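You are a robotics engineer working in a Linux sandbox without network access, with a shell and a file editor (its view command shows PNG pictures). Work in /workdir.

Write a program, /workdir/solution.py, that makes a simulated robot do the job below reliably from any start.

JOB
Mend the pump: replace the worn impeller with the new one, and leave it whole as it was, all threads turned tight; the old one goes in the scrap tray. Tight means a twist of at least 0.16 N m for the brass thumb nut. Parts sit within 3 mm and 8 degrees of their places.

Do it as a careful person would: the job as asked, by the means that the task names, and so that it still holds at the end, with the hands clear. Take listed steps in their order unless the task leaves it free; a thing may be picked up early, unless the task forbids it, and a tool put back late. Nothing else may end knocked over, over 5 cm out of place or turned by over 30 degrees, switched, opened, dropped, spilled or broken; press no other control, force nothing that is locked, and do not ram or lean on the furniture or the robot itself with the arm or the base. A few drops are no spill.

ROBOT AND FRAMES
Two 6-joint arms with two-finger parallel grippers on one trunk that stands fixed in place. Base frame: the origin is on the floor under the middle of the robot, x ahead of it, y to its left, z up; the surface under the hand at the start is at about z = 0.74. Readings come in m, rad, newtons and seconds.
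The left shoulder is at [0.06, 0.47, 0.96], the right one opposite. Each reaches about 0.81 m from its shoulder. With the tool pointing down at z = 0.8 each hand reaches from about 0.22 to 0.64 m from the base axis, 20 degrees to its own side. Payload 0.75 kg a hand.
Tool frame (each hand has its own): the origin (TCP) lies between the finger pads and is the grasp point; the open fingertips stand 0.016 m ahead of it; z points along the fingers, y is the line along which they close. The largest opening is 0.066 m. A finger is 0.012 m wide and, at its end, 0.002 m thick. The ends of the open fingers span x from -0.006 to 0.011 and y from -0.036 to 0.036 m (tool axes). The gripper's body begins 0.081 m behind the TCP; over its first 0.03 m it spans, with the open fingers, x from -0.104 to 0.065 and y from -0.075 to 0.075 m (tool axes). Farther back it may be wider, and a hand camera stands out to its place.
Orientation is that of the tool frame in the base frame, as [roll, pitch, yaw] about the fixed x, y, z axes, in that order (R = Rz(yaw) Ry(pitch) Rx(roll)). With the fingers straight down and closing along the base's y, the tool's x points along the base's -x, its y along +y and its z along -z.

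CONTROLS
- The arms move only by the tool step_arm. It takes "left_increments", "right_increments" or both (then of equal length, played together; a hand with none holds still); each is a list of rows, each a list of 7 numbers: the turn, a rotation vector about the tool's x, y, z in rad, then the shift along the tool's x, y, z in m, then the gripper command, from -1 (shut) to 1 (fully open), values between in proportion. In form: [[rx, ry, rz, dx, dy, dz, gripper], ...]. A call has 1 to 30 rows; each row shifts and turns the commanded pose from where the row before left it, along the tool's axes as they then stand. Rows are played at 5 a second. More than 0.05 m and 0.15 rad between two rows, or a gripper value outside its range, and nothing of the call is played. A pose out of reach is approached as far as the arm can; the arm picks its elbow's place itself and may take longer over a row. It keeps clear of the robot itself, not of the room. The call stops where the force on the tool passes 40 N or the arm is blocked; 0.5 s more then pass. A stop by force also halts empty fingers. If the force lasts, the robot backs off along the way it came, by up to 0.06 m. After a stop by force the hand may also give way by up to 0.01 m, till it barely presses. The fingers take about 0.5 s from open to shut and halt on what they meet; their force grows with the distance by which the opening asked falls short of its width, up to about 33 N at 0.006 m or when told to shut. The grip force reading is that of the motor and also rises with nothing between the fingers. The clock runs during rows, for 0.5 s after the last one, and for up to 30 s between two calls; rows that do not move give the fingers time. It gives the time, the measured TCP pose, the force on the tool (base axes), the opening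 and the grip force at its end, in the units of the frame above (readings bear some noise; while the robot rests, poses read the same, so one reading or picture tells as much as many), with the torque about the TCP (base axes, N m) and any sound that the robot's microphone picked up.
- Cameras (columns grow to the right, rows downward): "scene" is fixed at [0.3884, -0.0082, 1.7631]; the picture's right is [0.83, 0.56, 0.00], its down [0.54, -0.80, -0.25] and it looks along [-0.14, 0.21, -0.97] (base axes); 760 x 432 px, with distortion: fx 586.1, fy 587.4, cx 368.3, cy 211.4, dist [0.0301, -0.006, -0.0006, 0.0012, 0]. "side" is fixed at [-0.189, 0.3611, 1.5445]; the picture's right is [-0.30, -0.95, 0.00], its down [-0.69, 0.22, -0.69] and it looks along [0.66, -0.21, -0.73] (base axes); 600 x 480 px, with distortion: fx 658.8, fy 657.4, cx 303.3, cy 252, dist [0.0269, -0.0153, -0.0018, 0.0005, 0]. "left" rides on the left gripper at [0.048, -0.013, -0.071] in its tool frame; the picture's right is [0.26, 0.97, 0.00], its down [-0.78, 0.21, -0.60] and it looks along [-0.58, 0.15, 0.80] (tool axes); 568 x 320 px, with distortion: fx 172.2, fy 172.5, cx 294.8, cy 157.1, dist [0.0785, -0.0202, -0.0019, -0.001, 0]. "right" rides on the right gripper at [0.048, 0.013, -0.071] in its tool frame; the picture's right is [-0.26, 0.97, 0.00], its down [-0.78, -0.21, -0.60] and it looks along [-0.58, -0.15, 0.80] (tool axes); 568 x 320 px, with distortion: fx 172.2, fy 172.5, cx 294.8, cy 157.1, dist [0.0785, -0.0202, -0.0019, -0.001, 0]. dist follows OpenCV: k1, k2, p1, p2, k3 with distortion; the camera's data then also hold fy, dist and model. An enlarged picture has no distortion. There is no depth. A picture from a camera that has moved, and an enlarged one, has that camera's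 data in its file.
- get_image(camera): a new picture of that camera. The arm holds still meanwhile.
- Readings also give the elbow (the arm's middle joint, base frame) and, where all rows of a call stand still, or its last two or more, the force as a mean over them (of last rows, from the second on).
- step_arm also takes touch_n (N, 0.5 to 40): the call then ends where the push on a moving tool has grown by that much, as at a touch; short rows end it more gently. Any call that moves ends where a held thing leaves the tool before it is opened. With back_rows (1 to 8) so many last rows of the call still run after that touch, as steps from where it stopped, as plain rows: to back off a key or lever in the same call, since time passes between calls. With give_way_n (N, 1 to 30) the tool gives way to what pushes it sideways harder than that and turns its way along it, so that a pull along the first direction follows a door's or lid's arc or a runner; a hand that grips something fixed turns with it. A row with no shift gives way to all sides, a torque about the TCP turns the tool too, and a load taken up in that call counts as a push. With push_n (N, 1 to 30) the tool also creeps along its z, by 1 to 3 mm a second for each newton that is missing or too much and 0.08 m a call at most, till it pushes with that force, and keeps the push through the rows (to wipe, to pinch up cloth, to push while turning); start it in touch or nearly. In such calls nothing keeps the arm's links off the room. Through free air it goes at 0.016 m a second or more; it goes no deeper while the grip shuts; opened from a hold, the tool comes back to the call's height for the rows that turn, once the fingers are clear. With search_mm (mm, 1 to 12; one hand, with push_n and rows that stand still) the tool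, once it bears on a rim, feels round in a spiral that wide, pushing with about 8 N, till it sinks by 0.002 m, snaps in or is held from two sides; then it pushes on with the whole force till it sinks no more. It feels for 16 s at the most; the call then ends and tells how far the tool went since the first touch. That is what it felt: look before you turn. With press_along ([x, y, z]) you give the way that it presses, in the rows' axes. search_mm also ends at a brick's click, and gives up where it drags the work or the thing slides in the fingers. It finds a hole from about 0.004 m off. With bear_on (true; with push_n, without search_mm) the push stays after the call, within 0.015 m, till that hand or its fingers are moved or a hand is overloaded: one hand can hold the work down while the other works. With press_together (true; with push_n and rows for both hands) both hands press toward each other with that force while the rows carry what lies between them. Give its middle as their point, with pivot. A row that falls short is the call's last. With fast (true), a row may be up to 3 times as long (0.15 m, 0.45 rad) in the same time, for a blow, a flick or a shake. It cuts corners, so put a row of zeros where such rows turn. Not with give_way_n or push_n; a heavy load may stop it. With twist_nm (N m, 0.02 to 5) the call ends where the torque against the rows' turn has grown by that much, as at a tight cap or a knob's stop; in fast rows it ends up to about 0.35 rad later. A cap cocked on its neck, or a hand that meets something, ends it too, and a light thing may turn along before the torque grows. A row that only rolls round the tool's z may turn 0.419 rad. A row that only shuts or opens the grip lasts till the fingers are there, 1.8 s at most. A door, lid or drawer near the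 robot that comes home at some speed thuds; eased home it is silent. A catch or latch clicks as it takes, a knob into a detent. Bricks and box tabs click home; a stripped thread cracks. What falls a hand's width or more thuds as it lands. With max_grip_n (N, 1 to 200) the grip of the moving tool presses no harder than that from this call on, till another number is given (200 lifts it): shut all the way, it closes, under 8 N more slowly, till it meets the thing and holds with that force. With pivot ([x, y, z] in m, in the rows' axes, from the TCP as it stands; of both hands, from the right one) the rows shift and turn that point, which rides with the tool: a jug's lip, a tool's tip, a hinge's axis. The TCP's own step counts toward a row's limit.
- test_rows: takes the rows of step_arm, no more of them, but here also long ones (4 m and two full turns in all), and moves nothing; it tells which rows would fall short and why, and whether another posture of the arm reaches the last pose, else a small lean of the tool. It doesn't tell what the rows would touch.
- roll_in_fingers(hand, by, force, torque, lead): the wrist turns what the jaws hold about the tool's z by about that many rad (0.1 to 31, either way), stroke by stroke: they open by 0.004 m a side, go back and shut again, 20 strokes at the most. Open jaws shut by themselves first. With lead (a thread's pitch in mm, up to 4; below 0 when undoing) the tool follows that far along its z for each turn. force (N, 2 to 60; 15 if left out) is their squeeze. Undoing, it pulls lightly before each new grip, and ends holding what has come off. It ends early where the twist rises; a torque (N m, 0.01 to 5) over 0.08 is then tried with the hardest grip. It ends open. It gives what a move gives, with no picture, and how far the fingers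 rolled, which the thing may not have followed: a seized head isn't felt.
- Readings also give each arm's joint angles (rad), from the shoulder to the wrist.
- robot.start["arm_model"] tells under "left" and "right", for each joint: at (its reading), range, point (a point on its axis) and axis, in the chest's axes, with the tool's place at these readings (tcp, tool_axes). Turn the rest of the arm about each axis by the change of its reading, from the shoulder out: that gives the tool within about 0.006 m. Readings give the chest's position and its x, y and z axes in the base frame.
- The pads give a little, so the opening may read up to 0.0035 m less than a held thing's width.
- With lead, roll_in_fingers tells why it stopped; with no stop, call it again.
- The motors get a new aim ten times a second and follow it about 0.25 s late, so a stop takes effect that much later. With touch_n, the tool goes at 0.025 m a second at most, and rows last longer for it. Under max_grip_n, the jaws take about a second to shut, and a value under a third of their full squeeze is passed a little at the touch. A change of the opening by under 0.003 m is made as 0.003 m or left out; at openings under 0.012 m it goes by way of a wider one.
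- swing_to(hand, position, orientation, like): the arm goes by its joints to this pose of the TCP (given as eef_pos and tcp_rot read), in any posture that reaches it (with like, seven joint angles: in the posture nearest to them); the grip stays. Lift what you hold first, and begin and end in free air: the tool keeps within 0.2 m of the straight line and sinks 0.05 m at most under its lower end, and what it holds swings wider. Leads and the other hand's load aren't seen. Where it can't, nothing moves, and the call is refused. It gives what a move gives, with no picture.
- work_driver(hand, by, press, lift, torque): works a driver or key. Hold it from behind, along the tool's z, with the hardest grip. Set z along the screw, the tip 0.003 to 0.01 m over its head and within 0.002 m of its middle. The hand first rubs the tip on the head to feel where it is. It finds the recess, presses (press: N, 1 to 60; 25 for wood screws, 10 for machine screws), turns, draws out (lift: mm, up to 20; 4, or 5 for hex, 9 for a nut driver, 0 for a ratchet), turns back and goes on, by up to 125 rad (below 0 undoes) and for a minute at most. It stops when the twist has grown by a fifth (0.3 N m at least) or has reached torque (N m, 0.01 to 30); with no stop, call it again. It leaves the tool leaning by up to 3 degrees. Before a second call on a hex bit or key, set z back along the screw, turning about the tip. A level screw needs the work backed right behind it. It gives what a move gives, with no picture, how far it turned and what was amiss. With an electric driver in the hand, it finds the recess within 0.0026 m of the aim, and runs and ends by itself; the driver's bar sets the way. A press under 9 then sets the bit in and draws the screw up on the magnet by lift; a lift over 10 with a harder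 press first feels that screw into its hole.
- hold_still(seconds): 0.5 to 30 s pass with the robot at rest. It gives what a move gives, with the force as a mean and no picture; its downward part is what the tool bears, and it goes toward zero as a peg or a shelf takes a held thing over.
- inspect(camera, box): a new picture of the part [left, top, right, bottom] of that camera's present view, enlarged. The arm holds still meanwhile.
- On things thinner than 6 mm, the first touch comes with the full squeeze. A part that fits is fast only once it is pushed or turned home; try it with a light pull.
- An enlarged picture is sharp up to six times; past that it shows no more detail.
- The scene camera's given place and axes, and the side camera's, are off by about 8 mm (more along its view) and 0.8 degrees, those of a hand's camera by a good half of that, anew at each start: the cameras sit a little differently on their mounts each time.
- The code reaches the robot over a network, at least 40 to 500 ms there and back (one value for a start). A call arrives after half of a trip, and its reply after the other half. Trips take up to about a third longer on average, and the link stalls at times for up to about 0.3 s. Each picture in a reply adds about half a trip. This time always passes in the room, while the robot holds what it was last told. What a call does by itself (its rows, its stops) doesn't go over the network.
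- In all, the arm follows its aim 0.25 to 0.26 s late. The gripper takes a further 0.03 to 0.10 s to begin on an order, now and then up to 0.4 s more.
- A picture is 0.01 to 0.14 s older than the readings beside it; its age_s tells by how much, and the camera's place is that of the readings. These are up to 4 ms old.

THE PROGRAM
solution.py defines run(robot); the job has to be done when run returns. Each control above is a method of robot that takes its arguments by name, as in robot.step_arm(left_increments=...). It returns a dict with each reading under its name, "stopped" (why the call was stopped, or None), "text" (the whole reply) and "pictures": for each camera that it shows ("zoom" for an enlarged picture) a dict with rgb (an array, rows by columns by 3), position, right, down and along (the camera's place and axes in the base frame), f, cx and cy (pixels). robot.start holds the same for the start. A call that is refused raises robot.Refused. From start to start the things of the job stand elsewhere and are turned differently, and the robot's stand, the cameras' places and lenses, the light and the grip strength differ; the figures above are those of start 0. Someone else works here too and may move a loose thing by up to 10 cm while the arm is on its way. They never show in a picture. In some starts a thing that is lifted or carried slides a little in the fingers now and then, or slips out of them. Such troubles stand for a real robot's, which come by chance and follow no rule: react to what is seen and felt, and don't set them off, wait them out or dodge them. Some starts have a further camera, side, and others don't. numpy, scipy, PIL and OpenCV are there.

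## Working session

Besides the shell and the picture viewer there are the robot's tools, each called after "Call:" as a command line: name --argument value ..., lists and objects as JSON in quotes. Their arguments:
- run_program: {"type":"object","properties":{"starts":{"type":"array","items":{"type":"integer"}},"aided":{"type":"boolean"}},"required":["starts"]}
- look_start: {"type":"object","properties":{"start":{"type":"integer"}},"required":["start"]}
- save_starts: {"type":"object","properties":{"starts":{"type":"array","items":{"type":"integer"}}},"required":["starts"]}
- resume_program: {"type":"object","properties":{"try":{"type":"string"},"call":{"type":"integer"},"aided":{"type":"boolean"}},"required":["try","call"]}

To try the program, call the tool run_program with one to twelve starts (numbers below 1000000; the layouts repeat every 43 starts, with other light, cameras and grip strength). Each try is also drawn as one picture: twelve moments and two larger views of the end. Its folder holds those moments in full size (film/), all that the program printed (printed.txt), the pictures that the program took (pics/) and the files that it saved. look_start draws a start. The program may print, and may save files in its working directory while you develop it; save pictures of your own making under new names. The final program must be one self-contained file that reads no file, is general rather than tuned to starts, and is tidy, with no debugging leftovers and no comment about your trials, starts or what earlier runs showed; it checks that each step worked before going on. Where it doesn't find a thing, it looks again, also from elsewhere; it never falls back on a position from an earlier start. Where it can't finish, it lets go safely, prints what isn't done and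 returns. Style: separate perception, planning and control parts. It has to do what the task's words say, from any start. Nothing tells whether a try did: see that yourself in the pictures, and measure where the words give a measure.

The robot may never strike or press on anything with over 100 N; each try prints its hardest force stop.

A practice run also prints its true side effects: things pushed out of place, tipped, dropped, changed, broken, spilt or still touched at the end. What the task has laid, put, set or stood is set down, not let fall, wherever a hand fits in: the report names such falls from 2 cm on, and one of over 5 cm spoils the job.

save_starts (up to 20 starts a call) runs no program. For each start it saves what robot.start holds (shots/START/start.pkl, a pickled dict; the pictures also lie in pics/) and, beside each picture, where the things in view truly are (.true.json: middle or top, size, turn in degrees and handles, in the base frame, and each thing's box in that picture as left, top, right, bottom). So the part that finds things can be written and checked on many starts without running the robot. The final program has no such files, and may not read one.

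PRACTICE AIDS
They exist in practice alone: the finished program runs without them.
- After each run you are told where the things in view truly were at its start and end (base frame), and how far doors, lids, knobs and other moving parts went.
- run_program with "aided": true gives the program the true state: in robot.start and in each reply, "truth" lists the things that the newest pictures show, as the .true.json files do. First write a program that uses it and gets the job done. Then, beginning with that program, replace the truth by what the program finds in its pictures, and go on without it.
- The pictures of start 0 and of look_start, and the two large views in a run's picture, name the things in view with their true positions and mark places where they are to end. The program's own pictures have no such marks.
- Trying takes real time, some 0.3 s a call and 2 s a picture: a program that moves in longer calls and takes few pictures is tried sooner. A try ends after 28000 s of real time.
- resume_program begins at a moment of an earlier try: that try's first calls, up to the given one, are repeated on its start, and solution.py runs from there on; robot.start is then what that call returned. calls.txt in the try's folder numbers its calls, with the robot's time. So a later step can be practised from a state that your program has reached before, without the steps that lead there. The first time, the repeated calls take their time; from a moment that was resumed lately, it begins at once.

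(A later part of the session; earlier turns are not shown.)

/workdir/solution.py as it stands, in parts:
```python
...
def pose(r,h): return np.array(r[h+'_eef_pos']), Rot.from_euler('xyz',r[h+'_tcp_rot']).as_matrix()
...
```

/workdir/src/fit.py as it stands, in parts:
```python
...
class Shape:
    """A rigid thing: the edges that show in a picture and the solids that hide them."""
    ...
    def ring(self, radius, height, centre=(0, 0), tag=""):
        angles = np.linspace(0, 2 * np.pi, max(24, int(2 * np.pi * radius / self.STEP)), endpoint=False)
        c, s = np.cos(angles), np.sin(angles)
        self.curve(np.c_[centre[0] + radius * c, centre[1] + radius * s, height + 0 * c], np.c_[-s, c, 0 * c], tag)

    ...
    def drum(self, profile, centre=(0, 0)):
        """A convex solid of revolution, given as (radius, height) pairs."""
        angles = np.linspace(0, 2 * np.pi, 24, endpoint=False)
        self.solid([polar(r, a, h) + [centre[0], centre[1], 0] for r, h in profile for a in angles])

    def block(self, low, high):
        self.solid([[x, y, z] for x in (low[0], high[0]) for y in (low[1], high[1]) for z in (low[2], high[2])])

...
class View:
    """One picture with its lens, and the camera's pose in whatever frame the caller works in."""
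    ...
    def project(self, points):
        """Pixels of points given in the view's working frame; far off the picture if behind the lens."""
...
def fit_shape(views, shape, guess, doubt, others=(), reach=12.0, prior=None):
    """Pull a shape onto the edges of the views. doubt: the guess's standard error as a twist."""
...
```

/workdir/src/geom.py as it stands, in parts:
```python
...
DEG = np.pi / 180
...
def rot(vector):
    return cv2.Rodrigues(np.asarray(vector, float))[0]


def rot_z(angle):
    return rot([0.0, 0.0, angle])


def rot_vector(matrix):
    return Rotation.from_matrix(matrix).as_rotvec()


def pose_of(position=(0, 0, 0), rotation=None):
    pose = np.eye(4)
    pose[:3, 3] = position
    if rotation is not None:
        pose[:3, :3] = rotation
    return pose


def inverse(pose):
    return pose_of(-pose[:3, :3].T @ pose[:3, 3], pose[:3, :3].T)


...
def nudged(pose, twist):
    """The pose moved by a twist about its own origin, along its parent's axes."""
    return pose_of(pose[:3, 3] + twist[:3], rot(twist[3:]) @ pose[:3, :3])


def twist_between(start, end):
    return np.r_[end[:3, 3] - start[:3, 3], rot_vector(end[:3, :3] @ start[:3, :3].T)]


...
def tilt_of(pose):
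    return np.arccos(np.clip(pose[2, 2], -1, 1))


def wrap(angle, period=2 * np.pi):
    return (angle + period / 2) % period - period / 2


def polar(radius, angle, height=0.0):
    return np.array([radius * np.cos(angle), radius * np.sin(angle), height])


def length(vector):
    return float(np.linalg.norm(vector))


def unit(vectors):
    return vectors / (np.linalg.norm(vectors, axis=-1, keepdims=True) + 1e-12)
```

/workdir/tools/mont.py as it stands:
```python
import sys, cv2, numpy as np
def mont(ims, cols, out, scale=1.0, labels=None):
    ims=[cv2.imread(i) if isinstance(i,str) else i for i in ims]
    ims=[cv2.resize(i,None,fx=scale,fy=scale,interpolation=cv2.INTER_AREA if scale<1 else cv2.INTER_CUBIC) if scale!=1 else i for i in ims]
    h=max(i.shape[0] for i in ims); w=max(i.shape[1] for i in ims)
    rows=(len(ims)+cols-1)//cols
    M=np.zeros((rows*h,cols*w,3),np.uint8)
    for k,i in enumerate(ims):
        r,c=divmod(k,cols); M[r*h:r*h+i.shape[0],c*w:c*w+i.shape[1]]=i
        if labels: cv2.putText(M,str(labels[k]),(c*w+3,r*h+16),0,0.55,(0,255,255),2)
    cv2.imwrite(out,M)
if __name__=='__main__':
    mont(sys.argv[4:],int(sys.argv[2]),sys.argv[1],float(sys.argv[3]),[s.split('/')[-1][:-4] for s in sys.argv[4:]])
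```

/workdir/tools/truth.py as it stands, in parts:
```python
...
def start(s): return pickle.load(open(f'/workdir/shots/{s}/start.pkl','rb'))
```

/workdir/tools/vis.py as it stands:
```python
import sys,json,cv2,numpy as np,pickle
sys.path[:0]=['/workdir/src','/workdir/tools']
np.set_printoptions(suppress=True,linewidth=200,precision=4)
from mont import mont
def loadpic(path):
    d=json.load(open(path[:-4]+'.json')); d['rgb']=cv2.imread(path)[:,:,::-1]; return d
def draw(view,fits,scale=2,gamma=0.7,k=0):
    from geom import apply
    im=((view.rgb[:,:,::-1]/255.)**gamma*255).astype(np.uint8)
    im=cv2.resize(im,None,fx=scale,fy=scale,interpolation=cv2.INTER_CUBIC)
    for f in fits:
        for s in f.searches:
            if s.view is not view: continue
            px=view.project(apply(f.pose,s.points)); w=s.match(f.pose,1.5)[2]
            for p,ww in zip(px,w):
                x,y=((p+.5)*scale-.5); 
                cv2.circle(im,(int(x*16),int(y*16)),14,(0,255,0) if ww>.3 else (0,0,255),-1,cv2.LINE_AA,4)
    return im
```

View /workdir/tmp/a.png

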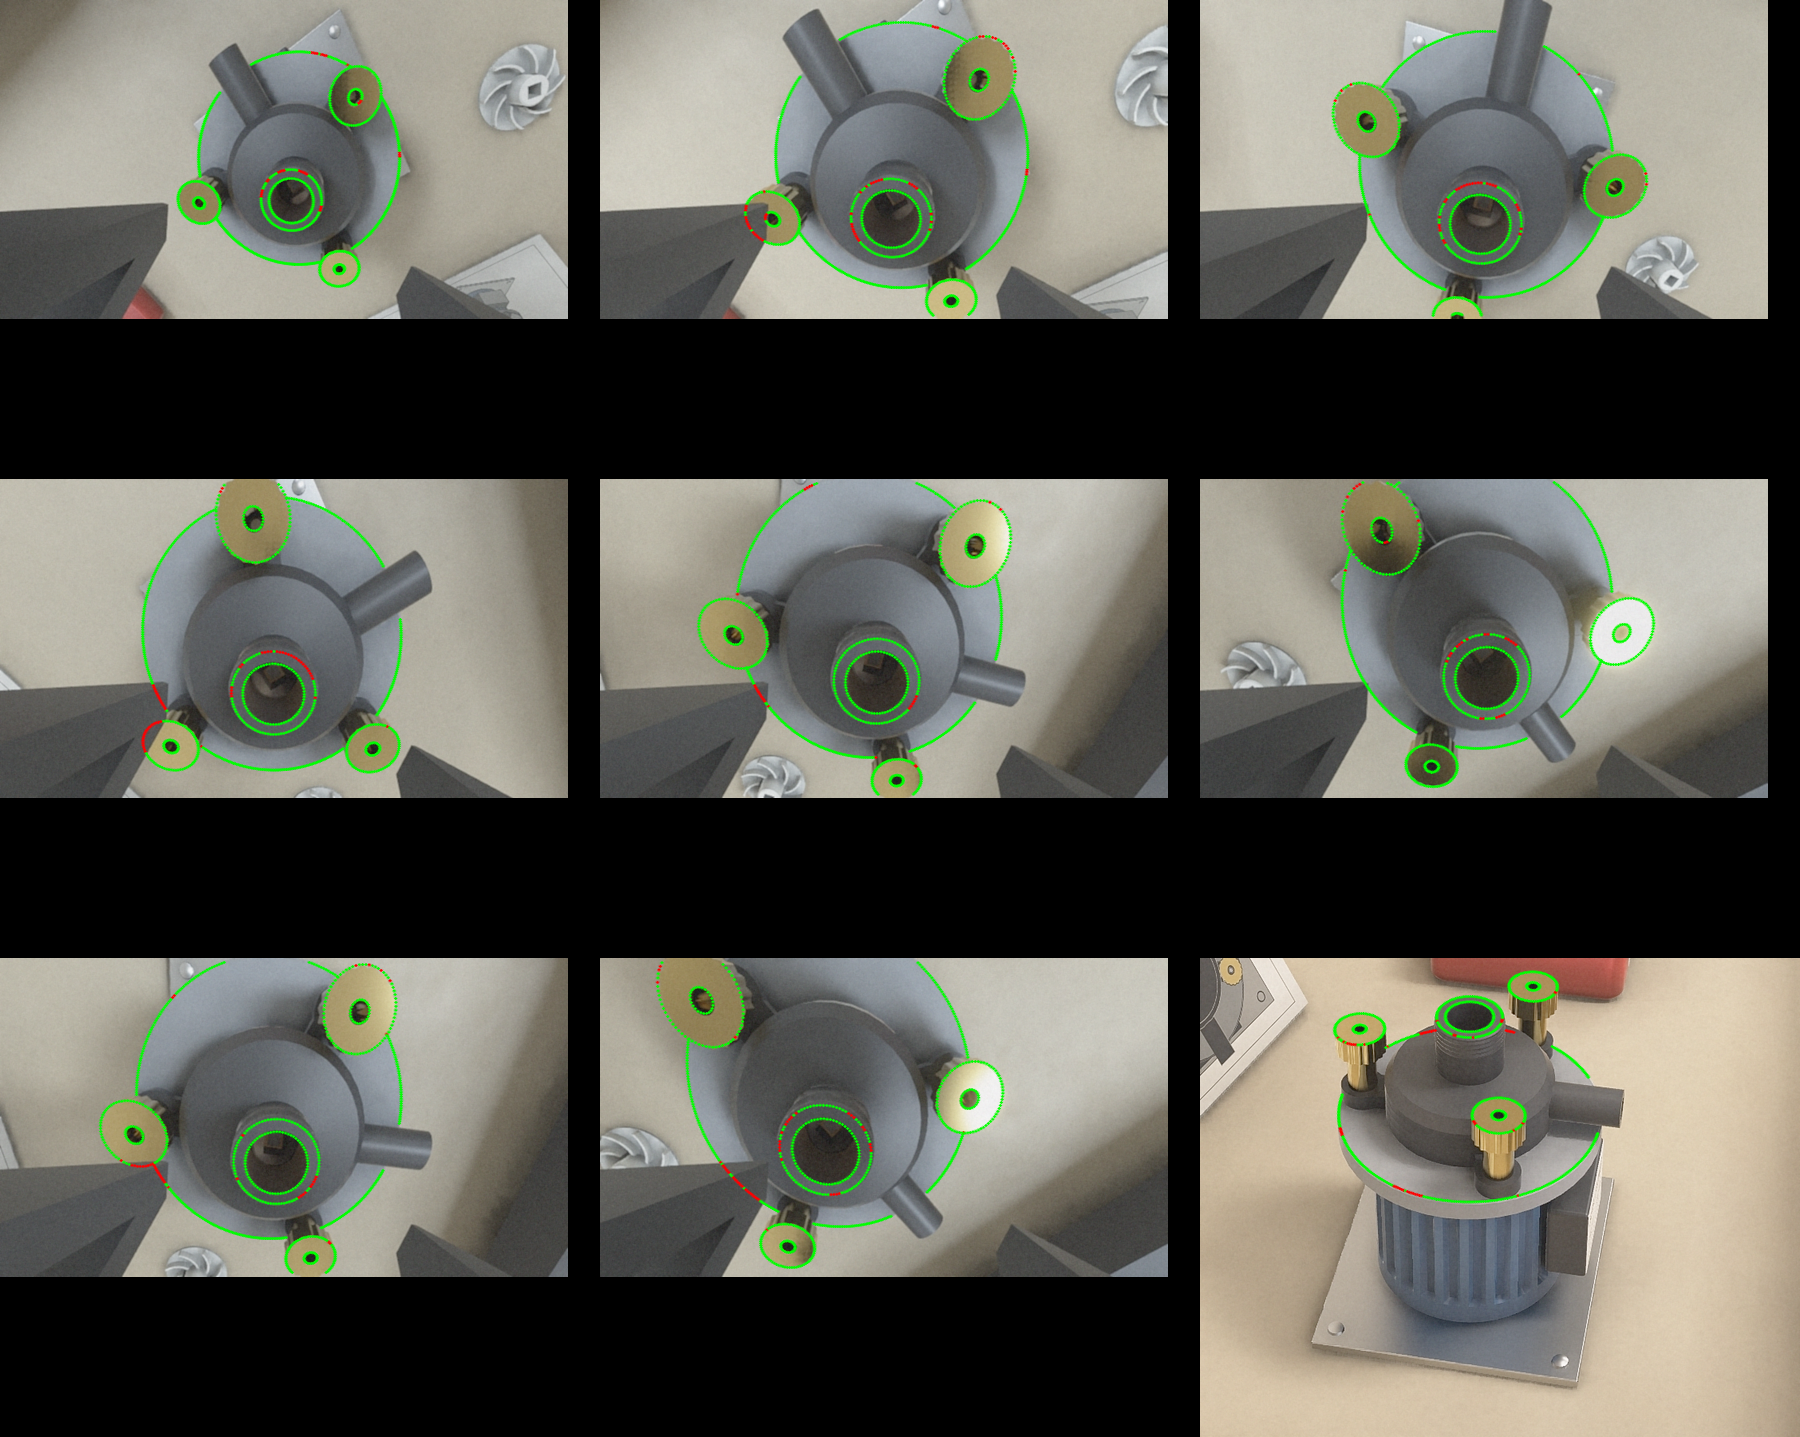

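```bash
cd /workdir; cat > tools/explib.py <<'E'
import pickle
LOG=[]
IDX=[0,1,3,4,5,6]
def rpose(r,h): return pose_of(r[h+'_eef_pos'], Rotation.from_euler('xyz',r[h+'_tcp_rot']).as_matrix())
def down(yaw,lean=0): return rot_z(yaw)@rot([0,-lean,0])@np.diag([-1.,1,-1])
class Kin:
    def __init__(s,start,h):
        m=start['arm_model'][h]; c=np.array([0,0,.96])
        s.at=np.array(m['at'])[IDX]; s.pt=np.array(m['point'])[IDX]+c; s.ax=unit(np.array(m['axis'])[IDX]); s.range=np.array(m['range'])[IDX]
        s.T=pose_of(np.array(m['tcp'])+c,Rotation.from_matrix(np.array(m['tool_axes']).T).as_matrix())
    def fk(s,q):
        R=np.eye(3);t=np.zeros(3);P=[];A=[]
        for i in range(6):
            P.append(R@s.pt[i]+t);A.append(R@s.ax[i])
            Ri=rot(s.ax[i]*(q[i]-s.at[i])); t=t+R@(s.pt[i]-Ri@s.pt[i]); R=R@Ri
        T=pose_of(t,R)@s.T
        return T,np.vstack([np.cross(A,T[:3,3]-np.array(P)).T,np.array(A).T])
    def ik(s,T,q):
        q=np.array(q,float)
        for i in range(60):
            A,J=s.fk(q); e=twist_between(A,T)
            d=np.linalg.solve(J.T@J+1e-6*np.eye(6),J.T@e); q+=d*min(1,.3/(np.abs(d).max()+1e-9))
            if length(e)<1e-7: q[5]=wrap(q[5]); return q
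class A:
    def __init__(s,robot,h):
        s.robot=robot; s.h=h; s.K=Kin(robot.start,h); s.q=np.array(robot.start[h+'_joint angles'])[IDX]; s.g=1; s.r=robot.start
        if 'cmd' in robot.start: s.q=robot.start['cmd']
    def goq(s,q,n=None,tag='',hold=0,**k):
        T0=s.K.fk(s.q)[0];T1=s.K.fk(q)[0]
        n=n or max(1,int(np.ceil(max(length(T1[:3,3]-T0[:3,3])/0.025,np.abs(q-s.q).sum()/0.14))))
        Ts=[s.K.fk(s.q+(q-s.q)*i/n)[0] for i in range(n+1)]
        rows=[]
        for a,b in zip(Ts,Ts[1:]):
            D=inverse(a)@b; rows.append([*map(float,rot_vector(D[:3,:3])),*map(float,D[:3,3]),s.g])
        rows+=[[0]*6+[s.g]]*hold
        for i in range(0,len(rows),30): r=s.robot.step_arm(**{s.h+'_increments':rows[i:i+30]},**k)
        s.q=np.array(q); s.r=r; s.note(tag); return r
    def note(s,tag):
        r=s.r; qm=np.array(r[s.h+'_joint angles'])[IDX]
        print(tag,r['t'],'cmd-q',((s.q-qm)*1e3).round(0),'q',qm,r[s.h+'_ft_force'],r[s.h+'_torque'],r[s.h+'_grip_width'],r['stopped'] or '')
        LOG.append(dict(kind='go',h=s.h,q=s.q.copy(),r={k:v for k,v in r.items() if k!='truth'},tag=tag))
    def go(s,T,**k): return s.goq(s.K.ik(T,s.q),**k)
    def still(s,t=1.0): s.r=s.robot.hold_still(seconds=t); s.note('still')
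    def pic(s,box=None,cam=None,tag=''):
        cam=cam or s.h
        r=s.robot.inspect(camera=cam,box=[int(b) for b in box]) if box is not None else s.robot.get_image(camera=cam)
        p=list(r['pictures'].values())[0]
        LOG.append(dict(kind='pic',cam=cam,box=box,pic=p,r=s.r,h=s.h,q=s.q.copy(),tag=tag,truth=r.get('truth'))); return p
def truth(robot,name): return [t for t in robot.start['truth'] if t['name']==name]
def boxat(view,p,half,W,H):
    c=view.project(np.array(p)); w=half*view.focal[0]/length(view.pose[:3,3]-p); a=W/H
    x0=np.clip(c[0]-w*a,0,W-2*w*a); y0=np.clip(c[1]-w,0,H-2*w); return [x0,y0,x0+2*w*a,y0+2*w]
E
cat > tools/mkexp.sh <<'E'
#!/bin/bash
# mkexp.sh file : geom+fit+explib+file -> solution.py
cd /workdir; cat src/geom.py src/fit.py tools/explib.py $1 | grep -v '^from geom\|^from fit' > solution.py
E
chmod +x tools/mkexp.sh
cat > tmp/e2.py <<'E'
def run(robot):
    np.set_printoptions(suppress=True,linewidth=200)
    LOG.append(dict(kind='start',r=robot.start))
    L=A(robot,'left'); R=A(robot,'right')
    R.go(pose_of([0.25,-0.45,1.05],down(0.))); L.go(pose_of([0.25,0.45,1.05],down(0.)))
    c=np.array(truth(robot,'worn impeller')[0]['centre']); imp=np.array(truth(robot,'new impeller')[0]['centre'])
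    for cam in('scene','side'):
        v=View(robot.start['pictures'][cam])
        L.pic(boxat(v,c,.075,v.width,v.height),cam,'pump'); L.pic(boxat(v,c-[0,0,.05],.13,v.width,v.height),cam,'pumpall'); L.pic(boxat(v,imp,.045,v.width,v.height),cam,'imp')
    for H,y in((L,.42),(R,-.42)):
        H.go(pose_of([0.36,y,0.86],down(0.)))
        for g in (1,.6,.2,-.2,-.6,-1):
            H.g=g; H.goq(H.q,hold=3); H.pic(tag='fing'); H.pic([180,70,420,205],tag='fingz')
        H.g=1; H.go(pose_of([0.25,y,1.05],down(0.)))
    sh=np.array([.06,.47]); y0=np.arctan2(*(c[:2]-sh)[::-1])
    rng=np.random.default_rng(1); n=0
    while n<30:
        T=pose_of([*(c[:2]+rng.uniform([-.16,-.08],[.05,.2])),rng.uniform(.97,1.08)],rot(rng.normal(size=3)*[.25,.25,0])@down(y0+rng.uniform(-2,2)))
        q=L.K.ik(T,L.q)
        if q is None or (q<L.K.range[:,0]+.1).any() or (q>L.K.range[:,1]-.1).any() or q[2]<.4 or tilt_of(T@np.diag([1,-1,-1,1]))>.6: continue
        v=View(robot.start['pictures']['left']); v.pose=T@inverse(rpose(robot.start,'left'))@v.given_pose
        px=v.project(c)
        if not(130<px[0]<450 and 45<px[1]<90 or 260<px[0]<340 and 45<px[1]<130): continue
        n+=1; L.goq(q,hold=3); L.pic(boxat(v,c,.09,568,320),tag='cal')
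    L.go(pose_of(c+[0,0,.12],down(y0))); L.still(5); q0=L.q.copy()
    for j in range(6):
        for s in [1]*8+[-1]*16+[1]*8:
            L.goq(L.q+np.eye(6)[j]*s*.005,tag='j%d'%j)
        for t in (1,2,4,8): L.still(t)
    pickle.dump(LOG,open('log.pkl','wb'))
E
tools/mkexp.sh tmp/e2.py
```

```text
(no output)
```

Call:
run_program --starts '[7,20]' --aided true

```text
start 7: the program ran to its end; ended at 511 s after 334 calls; force stops 0; side effects: none; picture: runs/007_start7/film.png
truly, at the start (base frame, m): new impeller middle [0.43, 0.262, 0.754], turned -102.0 degrees; black pump cover middle [0.374, 0.1, 0.872], turned -90.0 degrees; brass thumb nut middle [0.431, 0.1, 0.868], turned -90.0 degrees; brass thumb nut middle [0.357, 0.147, 0.868], turned -90.0 degrees; brass thumb nut middle [0.357, 0.053, 0.868], turned -90.0 degrees; worn impeller middle [0.379, 0.1, 0.861], turned -90.0 degrees; pump scrap top [0.389, -0.2, 0.744], turned -90.0 degrees; scrap tray middle [0.389, -0.2, 0.757], turned -90.0 degrees
truly, at the end (base frame, m): new impeller middle [0.43, 0.262, 0.754], turned -102.0 degrees; black pump cover middle [0.374, 0.1, 0.872], turned -90.0 degrees; brass thumb nut middle [0.431, 0.1, 0.868], turned -90.0 degrees; brass thumb nut middle [0.357, 0.147, 0.868], turned -90.0 degrees; brass thumb nut middle [0.357, 0.053, 0.868], turned -90.0 degrees; worn impeller middle [0.379, 0.1, 0.861], turned -90.0 degrees; pump scrap top [0.389, -0.2, 0.744], turned -90.0 degrees; spa pump leaflet middle [0.664, 0.044, 0.873], turned -87.0 degrees; scrap tray middle [0.389, -0.2, 0.757], turned -90.0 degrees
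   0.476  1.164 -0.003  1.504 -0.003] [-0.4, -1.1, 0.8] [0.01, -0.04, 0.03] 0.0659 
j5 481.8 cmd-q [-1. -5.  1.  3.  3. -7.] q [ 0.86   0.476  1.164 -0.003  1.504 -0.009] [0.1, -1.0, -0.6] [-0.04, -0.05, 0.03] 0.0659 
j5 482.6 cmd-q [-1. -5.  1.  3.  3. -5.] q [ 0.86   0.476  1.164 -0.003  1.504 -0.016] [1.3, -0.9, -1.4] [0.0, -0.05, 0.01] 0.0659 
j5 483.5 cmd-q [-1. -5.  1.  3.  3. -5.] q [ 0.86   0.476  1.164 -0.003  1.504 -0.021] [0.7, -1.5, 0.4] [-0.03, -0.01, 0.06] 0.0659 
j5 484.3 cmd-q [-1. -5.  1.  3.  3. -5.] q [ 0.86   0.476  1.164 -0.003  1.504 -0.026] [1.2, -1.4, 0.0] [-0.01, -0.02, 0.02] 0.0659 
j5 485.2 cmd-q [-1. -5.  1.  3.  3. -6.] q [ 0.86   0.476  1.164 -0.003  1.504 -0.03 ] [4.1, -3.5, 2.6] [0.24, 0.16, 0.04] 0.0659 
j5 486.1 cmd-q [ -1.  -5.   1.   3.   3. -10.] q [ 0.86   0.476  1.164 -0.003  1.504 -0.031] [3.7, -3.5, 2.2] [0.14, 0.14, 0.01] 0.0659 
j5 486.9 cmd-q [-1. -5. -1.  3.  3. -3.] q [ 0.86   0.476  1.166 -0.003  1.504 -0.033] [0.5, -1.0, -0.2] [-0.01, -0.03, 0.04] 0.0659 
j5 487.8 cmd-q [-1. -5. -1.  3.  3.  2.] q [ 0.86   0.476  1.166 -0.003  1.504 -0.033] [-0.5, -0.3, -0.1] [-0.01, 0.0, -0.01] 0.0659 
j5 488.6 cmd-q [-1. -5. -1.  3.  3.  2.] q [ 0.86   0.476  1.166 -0.003  1.504 -0.028] [0.4, 0.2, 0.1] [-0.01, -0.06, -0.03] 0.0659 
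j5 489.4 cmd-q [-1. -5. -1.  3.  3.  2.] q [ 0.86   0.476  1.166 -0.003  1.504 -0.023] [3.2, -4.0, 2.4] [0.2, 0.13, -0.03] 0.0659 
j5 490.4 cmd-q [-1. -5. -1.  3.  3.  1.] q [ 0.86   0.476  1.166 -0.003  1.504 -0.017] [1.0, -0.4, -0.4] [-0.02, -0.03, -0.05] 0.0659 
j5 491.3 cmd-q [-1. -5. -1.  3.  3.  1.] q [ 0.86   0.476  1.166 -0.003  1.504 -0.012] [1.0, 0.3, -0.7] [-0.02, -0.03, -0.05] 0.0659 
j5 492.2 cmd-q [-1. -5. -1.  3.  3.  3.] q [ 0.86   0.476  1.166 -0.003  1.504 -0.009] [0.2, -0.8, 0.1] [-0.01, -0.04, -0.02] 0.0659 
j5 493.0 cmd-q [-1. -5. -1.  3.  3.  2.] q [ 0.86   0.476  1.166 -0.003  1.504 -0.003] [0.7, 0.1, -0.4] [-0.04, -0.02, -0.04] 0.0659 
still 494.6 cmd-q [-1. -5. -1.  3.  3.  2.] q [ 0.86   0.476  1.166 -0.003  1.504 -0.003] [0.1, -0.8, -0.1] [0.01, -0.03, -0.05] 0.0659 
still 497.3 cmd-q [-1. -5. -1.  3.  3.  2.] q [ 0.86   0.476  1.166 -0.003  1.504 -0.003] [-0.4, -0.2, -0.5] [-0.05, -0.05, -0.03] 0.0659 
still 501.9 cmd-q [-1. -5. -1.  3.  3.  2.] q [ 0.86   0.476  1.166 -0.003  1.504 -0.003] [-0.2, -0.1, 0.5] [-0.01, 0.0, -0.02] 0.0659 
still 510.6 cmd-q [-1. -4. -1.  3.  3.  2.] q [ 0.86   0.475  1.166 -0.003  1.504 -0.003] [0.7, -1.0, -0.2] [0.0, 0.01, -0.04] 0.0659

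start 20: the program ran to its end; ended at 483 s after 334 calls; force stops 0; side effects: none; picture: runs/007_start20/film.png
truly, at the start (base frame, m): new impeller middle [0.395, 0.257, 0.754], turned -69.0 degrees; black pump cover middle [0.374, 0.1, 0.872], turned -90.0 degrees; brass thumb nut middle [0.431, 0.1, 0.868], turned -90.0 degrees; brass thumb nut middle [0.357, 0.147, 0.868], turned -90.0 degrees; brass thumb nut middle [0.357, 0.053, 0.868], turned -90.0 degrees; worn impeller middle [0.379, 0.1, 0.861], turned -90.0 degrees; pump scrap top [0.389, -0.2, 0.744], turned -90.0 degrees; scrap tray middle [0.389, -0.2, 0.757], turned -90.0 degrees; spa pump leaflet middle [0.572, 0.062, 0.873], turned -88.0 degrees
truly, at the end (base frame, m): new impeller middle [0.395, 0.257, 0.754], turned -69.0 degrees; black pump cover middle [0.374, 0.1, 0.872], turned -90.0 degrees; brass thumb nut middle [0.431, 0.1, 0.868], turned -90.0 degrees; brass thumb nut middle [0.357, 0.147, 0.868], turned -90.0 degrees; brass thumb nut middle [0.357, 0.053, 0.868], turned -90.0 degrees; worn impeller middle [0.379, 0.1, 0.861], turned -90.0 degrees; pump scrap top [0.389, -0.2, 0.744], turned -90.0 degrees; spa pump leaflet middle [0.572, 0.062, 0.873], turned -88.0 degrees; scrap tray middle [0.389, -0.2, 0.757], turned -90.0 degrees
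. -4. -6.  3.  6. -6.] q [ 0.86   0.475  1.171 -0.003  1.501 -0.005] [5.7, -7.7, 4.0] [0.25, 0.21, -0.02] 0.0658 
j5 455.1 cmd-q [-1. -4. -6.  3.  1. -2.] q [ 0.86   0.475  1.171 -0.003  1.506 -0.014] [-4.8, 3.9, -2.7] [-0.12, -0.15, 0.04] 0.0658 
j5 455.9 cmd-q [-1. -4. -4.  3.  1. -2.] q [ 0.86   0.475  1.169 -0.003  1.506 -0.019] [-4.9, 4.9, -3.1] [-0.14, -0.09, 0.06] 0.0658 
j5 456.9 cmd-q [-1. -4. -4.  3.  1. -7.] q [ 0.86   0.475  1.169 -0.003  1.506 -0.019] [1.6, -1.7, 1.2] [0.08, 0.08, 0.01] 0.0658 
j5 457.6 cmd-q [-1. -4. -4.  3.  1. -7.] q [ 0.86   0.475  1.169 -0.003  1.506 -0.024] [-2.2, 1.5, 0.6] [0.13, 0.11, 0.03] 0.0658 
j5 458.4 cmd-q [-1. -4. -4.  3.  1. -5.] q [ 0.86   0.475  1.169 -0.003  1.506 -0.031] [-0.4, 0.2, 1.4] [0.1, 0.15, 0.04] 0.0658 
j5 459.2 cmd-q [-1. -4. -4.  3.  1. -3.] q [ 0.86   0.475  1.169 -0.003  1.506 -0.038] [-0.2, 0.3, -1.0] [0.15, 0.13, 0.01] 0.0658 
j5 460.0 cmd-q [-1. -4. -4.  3.  1.  4.] q [ 0.86   0.475  1.169 -0.003  1.506 -0.04 ] [0.4, 0.4, -0.3] [0.16, 0.13, -0.01] 0.0658 
j5 460.7 cmd-q [-1. -4. -4.  5.  3.  0.] q [ 0.86   0.475  1.169 -0.005  1.504 -0.031] [4.0, -3.5, 3.2] [0.22, 0.25, -0.04] 0.0658 
j5 461.5 cmd-q [-1. -4. -4.  5.  3. -2.] q [ 0.86   0.475  1.169 -0.005  1.504 -0.024] [-1.7, 3.0, -0.3] [0.09, 0.08, -0.02] 0.0658 
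j5 462.3 cmd-q [-1. -4. -4.  5.  3.  3.] q [ 0.86   0.475  1.169 -0.005  1.504 -0.024] [-2.2, 2.7, -0.8] [0.07, 0.09, -0.01] 0.0658 
j5 463.1 cmd-q [-1. -4. -4.  5.  3.  3.] q [ 0.86   0.475  1.169 -0.005  1.504 -0.019] [-1.8, 1.8, -1.7] [0.06, 0.1, -0.02] 0.0658 
j5 463.8 cmd-q [-1. -4. -4.  5.  3.  3.] q [ 0.86   0.475  1.169 -0.005  1.504 -0.014] [-0.9, -0.3, 1.8] [0.13, 0.11, -0.03] 0.0658 
j5 464.6 cmd-q [-1. -4. -4.  5.  3.  3.] q [ 0.86   0.475  1.169 -0.005  1.504 -0.009] [0.1, 0.2, -0.3] [0.13, 0.09, -0.03] 0.0658 
j5 465.4 cmd-q [-1. -4. -4.  5.  3.  2.] q [ 0.86   0.475  1.169 -0.005  1.504 -0.003] [-0.6, 0.1, 0.2] [0.1, 0.11, -0.02] 0.0658 
still 466.9 cmd-q [-1. -4. -4.  5.  3.  2.] q [ 0.86   0.475  1.169 -0.005  1.504 -0.003] [-1.1, 0.7, -0.3] [0.08, 0.11, -0.04] 0.0658 
still 469.5 cmd-q [-1. -4. -4.  5.  3.  2.] q [ 0.86   0.475  1.169 -0.005  1.504 -0.003] [0.7, -0.2, 0.1] [0.1, 0.13, -0.01] 0.0658 
still 474.1 cmd-q [-1. -4. -4.  5.  3.  1.] q [ 0.86   0.475  1.169 -0.005  1.504 -0.002] [1.9, -2.3, 1.4] [0.13, 0.14, 0.0] 0.0658 
still 482.7 cmd-q [-1. -4. -6.  5.  4.  1.] q [ 0.86   0.475  1.171 -0.005  1.503 -0.002] [1.2, -1.1, 0.8] [0.08, 0.11, 0.0] 0.0658
```

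```bash
cd /workdir; python3 - <<'E'
import sys; sys.path.insert(0,'/workdir/tools')
from vis import *
IDX=[0,1,3,4,5,6]
for run in ('007_start7','007_start20'):
    L=pickle.load(open(f'runs/{run}/log.pkl','rb'))
    for j in range(6):
        es=[i for i,e in enumerate(L) if e.get('tag')=='j%d'%j]
        es+= [es[-1]+k for k in (1,2,3,4)]
        print(j,' '.join('%d'%round((L[i]['q'][j]-np.array(L[i]['r']['left_joint angles'])[IDX][j])*1e3) for i in es))
    E=np.array([(e['q']-np.array(e['r']['left_joint angles'])[IDX])*1e3 for e in L if e.get('tag')=='cal'])
    print(E.mean(0).round(1),E.std(0).round(1),np.abs(E).max(0).round(0))
    for e in L:
        if e['kind']=='go' and e['r']['stopped']: print(e['r']['stopped'])
E
```

```text
0 2 3 5 5 4 4 4 4 -1 -3 -3 -2 -2 -2 -3 -3 -3 -1 -2 -2 -2 -4 -3 -3 2 0 1 3 3 4 4 4 4 2 2 0
1 -7 -2 3 8 13 11 12 12 3 -2 -7 -12 -17 -22 -25 -30 -35 -38 -33 -38 -34 -34 -33 -35 -28 -23 -18 -13 -8 -3 2 7 7 7 5 3
2 6 9 5 9 5 6 8 1 1 -4 1 -2 -3 0 -3 4 3 0 -2 -2 4 1 -1 -1 4 9 7 9 10 15 10 13 13 13 11 11
3 3 1 6 4 4 7 7 5 0 0 -3 -1 -2 -4 -4 -2 -7 -1 1 -4 -2 -2 0 0 7 3 3 6 4 2 7 3 3 3 3 3
4 -3 0 5 -2 1 5 -3 2 -3 -8 -4 -9 -5 -8 -8 -13 -9 -6 -9 -5 -10 -1 -5 -11 -6 0 4 0 3 8 1 1 1 1 -1 -1
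5 2 2 5 5 5 5 4 2 -3 -8 -7 -5 -5 -7 -10 -10 -8 -8 -7 -5 -5 -5 -6 -10 -3 2 2 2 1 1 3 2 2 2 2 2
[-0.4 -3.1  2.5  1.1 -4.7 -2.3] [ 3.2 15.6 11.8  2.7  6.   4.7] [ 7. 31. 42.  7. 20. 10.]
0 2 2 1 3 3 2 4 0 -5 -6 -6 -6 -6 -5 -7 -8 -5 -4 -6 -4 -7 -7 -9 -8 -3 2 1 -1 -1 1 1 -1 -1 -1 -3 -3
1 -7 -2 3 8 13 7 12 8 2 -3 -8 -13 -18 -23 -27 -30 -33 -31 -31 -31 -25 -30 -30 -26 -20 -15 -10 -5 0 5 9 8 8 8 7 5
2 2 0 2 -2 1 6 4 4 -1 -6 -9 -5 -9 -7 -8 -6 -8 -7 -5 -9 -12 -12 -11 -4 1 2 7 5 5 5 6 1 -1 -3 -4 -6
3 12 8 6 10 8 13 9 7 2 4 -1 1 3 1 3 3 2 0 2 3 3 -2 0 2 9 7 12 8 13 9 5 10 10 10 10 10
4 4 9 5 2 7 -2 3 8 1 -4 -9 -5 -10 -1 -5 -8 -6 -9 -5 0 -3 -8 2 -3 2 6 11 3 7 6 10 4 3 3 3 1
5 4 2 0 5 3 -1 -1 2 -3 -2 -7 -9 -9 -7 -5 -3 -8 -6 -2 -2 -7 -7 -5 -3 4 0 -2 3 3 3 3 2 2 2 1 1
[-2.9 -2.6 -3.4  6.  -2.8 -3.5] [ 3.4 13.   7.3  3.5  4.1  4.2] [ 9. 27. 21. 15. 11. 17.]
```

```bash
cd /workdir; cat > tmp/g3.py <<'E'
import sys; sys.path.insert(0,'/workdir/tools')
from vis import *
from fit import *
exec(open('tools/explib.py').read())
N=[polar(.052,a*DEG,0) for a in (0,115,-115)]
S=Shape(); S.ring(.062,0,tag='flange'); S.drum([(.062,0),(.062,-.008)]); S.ring(.011,.056,tag='in'); S.ring(.015,.056,tag='out'); S.drum([(.015,0),(.015,.056)])
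S.drum([(.039,0),(.039,.02),(.015,.034)])
for n in N:
    S.ring(.0116,.041,n,'nut'); S.ring(.0031,.041,n,'hole'); S.drum([(.0116,.041),(.0116,.03)],n); S.drum([(.0065,0),(.0065,.03)],n); S.drum([(.01,0),(.01,.008)],n)
S.block([-.075,-.009,.003],[0,.009,.021])
rng=np.random.default_rng(0)
out=[];ims=[]
for run in ('007_start7','007_start20'):
  L=pickle.load(open(f'runs/{run}/log.pkl','rb')); E=np.zeros(6)
  for e in L:
    if e['kind']!='pic' or e['tag'] not in('cal','pump','pumpall'): continue
    v=View(e['pic']); T0=pose_of([.379,.1,.844]); best=None
    for k in range(150):
        g=nudged(T0,(E if e['tag']=='cal' else 0)+(k>0)*rng.normal(size=6)*[.008,.008,.004,.02,.02,.02])
        F=fit_shape([v],S,g,[.02]*3+[.1]*3,reach=20)
        if best is None or F.support>best.support: best=F
        if best.support>.62 and k>2: break
    F=best; x=twist_between(T0,F.pose)
    if e['tag']=='cal' and F.support>.6: E=x
    print(e['tag'],k,round(F.support,2),(x[:3]*1e3).round(1),np.degrees(x[3:]).round(2),np.array(e['r']['left_joint angles'])[IDX].round(1))
    if e['tag']=='pump' or len(ims) in (2,3): ims.append(draw(v,[F],1)[:432,:640])
    out.append((run,e,inverse(F.pose)@v.pose,F.support))
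pickle.dump(out,open('tmp/poses2.pkl','wb'))
mont(ims,3,'tmp/a.png')
E
python3 tmp/g3.py
```

```text
pump 6 0.69 [ -9.8 -13.4  20.7] [-0.2   0.11 -0.94] [ 0.1 -0.6  2.1  0.   1.6  0.1]
pumpall 3 0.75 [-10.8 -14.3  24.2] [-0.31  0.29 -0.93] [ 0.1 -0.6  2.1  0.   1.6  0.1]
pump 3 0.76 [ 8.7 -2.4 -5.9] [0.57 0.16 0.01] [ 0.1 -0.6  2.1  0.   1.6  0.1]
pumpall 3 0.8 [ 8.4 -2.1 -5.4] [0.63 0.19 0.04] [ 0.1 -0.6  2.1  0.   1.6  0.1]
cal 24 0.72 [ -1.8  10.2 -19.2] [ 4.38 -2.97 -2.29] [ 0.4 -0.1  1.9  0.4  1.4  0.7]
cal 149 0.44 [ 13.2  -4.3 -39.3] [-1.42  3.62  0.27] [ 0.9  0.4  1.   0.   1.7 -1.3]
cal 4 0.76 [ 11.2   7.1 -12. ] [ 2.38 -3.2  -0.99] [ 0.5  0.3  1.3  0.3  1.7 -2. ]
cal 3 0.65 [15.3 -0.6 -1.3] [ 1.81 -4.21  0.16] [0.9 0.7 0.4 0.1 1.8 0.8]
cal 3 0.67 [  4.9   6.  -11. ] [ 3.79 -3.7  -2.16] [0.6 0.3 1.5 0.4 1.4 1.1]
cal 32 0.74 [15.  -6.4  5.4] [ 0.67 -4.96 -1.02] [ 1.1  0.8  0.5 -0.2  2.  -0.1]
cal 5 0.66 [ 9.6 -0.8 -0.5] [ 1.94 -4.41 -2.69] [0.9 0.3 1.4 0.  1.2 0.2]
cal 3 0.73 [15.2 -3.5  2.7] [ 1.26 -4.88 -1.82] [ 1.   0.5  1.  -0.2  1.6 -0.2]
cal 149 0.51 [ 5.   1.7 -2.6] [ 3.14 -3.98 -2.68] [ 0.8  0.1  1.7 -0.2  1.3  0.6]
cal 3 0.75 [11.2 -0.  -1.8] [ 1.39 -3.78 -2.15] [ 0.8  0.1  1.6  0.1  1.3 -1.8]
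cal 3 0.68 [10.9  2.8 -1.9] [ 3.08 -4.15 -1.99] [0.8 0.  1.7 0.2 1.1 1.5]
cal 3 0.73 [14.4 -6.4  7.5] [ 0.74 -4.59 -1.99] [ 1.   0.1  1.6  0.   1.4 -1. ]
cal 3 0.66 [ 9.7 -1.3  0.1] [ 2.28 -3.83 -2.26] [0.9 0.3 1.5 0.1 1.2 1.9]
cal 8 0.74 [16.5 -2.6  3.2] [ 1.75 -4.2  -1.29] [ 1.   0.4  1.  -0.1  1.9  1.9]
cal 3 0.75 [12.  -0.6 -2.5] [ 1.9  -4.82 -1.56] [ 0.9  0.6  0.9 -0.1  1.6  0.3]
cal 3 0.75 [15.5 -1.   1.9] [ 1.1  -4.11 -1.58] [ 0.9 -0.   1.6  0.1  1.5 -1.6]
cal 3 0.68 [15.1 -4.2  7.6] [ 2.19 -4.76 -1.89] [ 1.1 -0.2  1.9 -0.2  1.2  1.4]
cal 9 0.75 [ 7.7 -1.4 -0.1] [ 1.91 -4.43 -2.84] [ 0.9  0.1  1.7 -0.1  0.9 -0.7]
cal 3 0.71 [14.5  7.2 -3.5] [ 2.95 -4.47 -1.31] [ 0.7  0.   1.6  0.2  1.2 -0.3]
cal 6 0.76 [15.2 -0.2  2.7] [ 2.33 -4.7  -1.71] [0.9 0.1 1.5 0.  1.2 1.3]
cal 3 0.65 [12.1  8.5  3.2] [ 2.85 -4.02 -0.99] [ 0.7 -0.4  2.1  0.2  1.2 -0.7]
cal 3 0.71 [13.5 10.1 -8.6] [ 3.52 -4.11 -0.76] [0.6 0.1 1.5 0.5 1.3 0.6]
cal 149 0.45 [12.7 -6.1  5.6] [ 2.81  1.11 -1.36] [ 1.1  0.4  1.2 -0.3  1.7 -0.9]
cal 40 0.78 [ 8.9 -8.8  6.5] [ 1.4  -4.9  -2.94] [ 1.1  0.1  1.8 -0.2  1.1  0.8]
cal 3 0.73 [14.9 -1.8  1.5] [ 1.87 -4.45 -0.61] [1.  0.7 0.7 0.1 1.9 1.4]
cal 149 0.61 [15.3 -5.4  8.4] [ 1.97 -5.1  -2.32] [ 1.1 -0.3  1.9 -0.5  1.5  0.9]
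cal 24 0.62 [ 4.6 -0.7 -3.3] [ 2.88 -4.66 -2.89] [ 0.8  0.   1.8 -0.2  1.1  0.8]
cal 14 0.73 [14.3 11.2 -8.2] [ 2.87 -3.8  -1.28] [ 0.6  0.1  1.4  0.1  1.4 -1.1]
cal 3 0.75 [13.6  8.1 -8.2] [ 3.29 -4.06 -0.72] [0.6 0.3 1.3 0.4 1.4 0.3]
cal 12 0.79 [ 8.9  1.1 -7.7] [ 2.53 -4.42 -1.09] [0.7 0.7 0.8 0.2 1.9 0.2]
pump 7 0.7 [  1.7 -14.8   7. ] [-1.01 -0.32 -0.02] [ 0.1 -0.6  2.1  0.   1.6  0.1]
pumpall 24 0.76 [  2.  -14.7   6.5] [-0.92 -0.31 -0.01] [ 0.1 -0.6  2.1  0.   1.6  0.1]
pump 3 0.74 [-10.1   2.4  -0.3] [ 0.25  0.55 -0.3 ] [ 0.1 -0.6  2.1  0.   1.6  0.1]
pumpall 3 0.76 [-6.7  8.6  4.9] [ 0.41  0.23 -0.19] [ 0.1 -0.6  2.1  0.   1.6  0.1]
cal 16 0.66 [-4.6  5.7 -9.4] [ 2.26  0.71 -0.1 ] [ 0.4 -0.1  1.9  0.4  1.4  0.7]
cal 6 0.78 [ 7.8 16.2 -9.3] [ 3.1  -0.37  0.61] [ 0.5  0.2  1.3  0.3  1.7 -2. ]
cal 21 0.69 [-0.7  6.6  0.5] [ 2.1  -0.61  1.31] [0.9 0.7 0.5 0.1 1.8 0.8]
cal 3 0.66 [-1.7  5.  -3.7] [2.47 0.22 0.02] [0.6 0.3 1.5 0.4 1.4 1.1]
cal 12 0.75 [ 3.6 10.7  4. ] [ 2.16 -1.94  1.41] [ 1.1  0.8  0.5 -0.2  2.  -0. ]
cal 3 0.74 [ 0.   8.4 -2.4] [ 2.48 -0.63  0.33] [ 0.9  0.3  1.4 -0.   1.2  0.2]
cal 3 0.74 [ 4.1 10.8  1.3] [ 2.2  -1.37  0.86] [ 1.   0.5  1.  -0.2  1.6 -0.2]
cal 149 0.49 [ 1.7  6.7 -4.4] [ 2.28 -0.87  0.37] [ 0.8  0.1  1.7 -0.2  1.3  0.6]
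cal 3 0.76 [10.  12.8 -4.1] [ 2.6  -1.1   0.48] [ 0.8  0.1  1.6  0.1  1.3 -1.8]
cal 11 0.73 [ 1.5  3.7 -3.7] [ 1.89 -0.57  0.19] [ 0.8 -0.   1.7  0.2  1.1  1.5]
cal 3 0.76 [10.6 15.2  0.1] [ 2.71 -1.71  0.57] [ 1.   0.1  1.6  0.   1.4 -1. ]
cal 3 0.69 [ 3.3  1.6 -0.8] [ 1.58 -0.76  0.21] [0.9 0.3 1.5 0.1 1.2 1.9]
cal 3 0.73 [8.4 4.  1.2] [ 1.53 -1.84  1.05] [ 1.   0.4  1.  -0.1  1.9  1.9]
cal 3 0.69 [-2.3 10.8 -6.9] [2.91 0.09 0.22] [ 0.5  0.4  1.3  0.3  1.5 -0.2]
cal 3 0.74 [ 0.8  7.2 -0.1] [ 2.33 -1.02  0.84] [ 0.9  0.6  0.9 -0.1  1.6  0.3]
cal 21 0.76 [13.3 16.5 -3.7] [ 2.72 -1.52  0.71] [ 0.9 -0.   1.6  0.   1.5 -1.6]
cal 3 0.76 [ 4.8  5.3 -1.9] [ 1.76 -1.12  0.55] [ 1.1 -0.2  1.9 -0.2  1.2  1.4]
cal 3 0.76 [ 2.7 10.7 -3.5] [ 2.63 -0.59  0.33] [ 0.9  0.1  1.7 -0.1  0.9 -0.7]
cal 3 0.74 [ 0.1 13.3 -6.5] [ 2.69 -0.2   0.49] [ 0.7  0.   1.6  0.1  1.2 -0.3]
cal 3 0.76 [ 1.9  5.2 -2.3] [ 1.83 -0.88  0.43] [0.9 0.1 1.5 0.  1.2 1.3]
cal 10 0.72 [  3.5  16.7 -10.7] [ 2.67 -0.37  0.48] [ 0.7 -0.4  2.1  0.2  1.2 -0.7]
cal 5 0.73 [-4.5  9.4 -5.5] [ 2.37  0.23 -0.05] [0.6 0.1 1.5 0.5 1.3 0.6]
cal 24 0.75 [11.5 12.7  4.2] [ 2.26 -2.31  1.02] [ 1.1  0.4  1.2 -0.3  1.7 -0.9]
cal 3 0.79 [ 1.8  5.6 -2.2] [ 1.74 -1.1   0.04] [ 1.1  0.1  1.8 -0.2  1.1  0.8]
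cal 3 0.73 [2.2 5.1 1.2] [ 1.89 -1.16  1.18] [1.  0.6 0.7 0.  1.8 1.4]
cal 3 0.64 [10.3  7.6 -0.7] [ 1.53 -1.75  0.88] [ 1.1 -0.3  1.9 -0.5  1.5  0.9]
cal 149 0.6 [-0.1  5.5 -3.9] [ 2.36 -0.34  0.4 ] [ 0.8  0.   1.8 -0.2  1.1  0.8]
cal 6 0.74 [ 4.8 17.2 -6.9] [ 3.12 -0.16  0.77] [ 0.6  0.1  1.4  0.1  1.5 -1.1]
cal 18 0.75 [-3.2 10.2 -4.3] [2.57 0.29 0.27] [0.7 0.3 1.3 0.4 1.4 0.4]
cal 3 0.78 [ 0.5  8.9 -0.9] [ 3.11 -0.48  0.65] [0.7 0.7 0.8 0.2 1.9 0.2]
```

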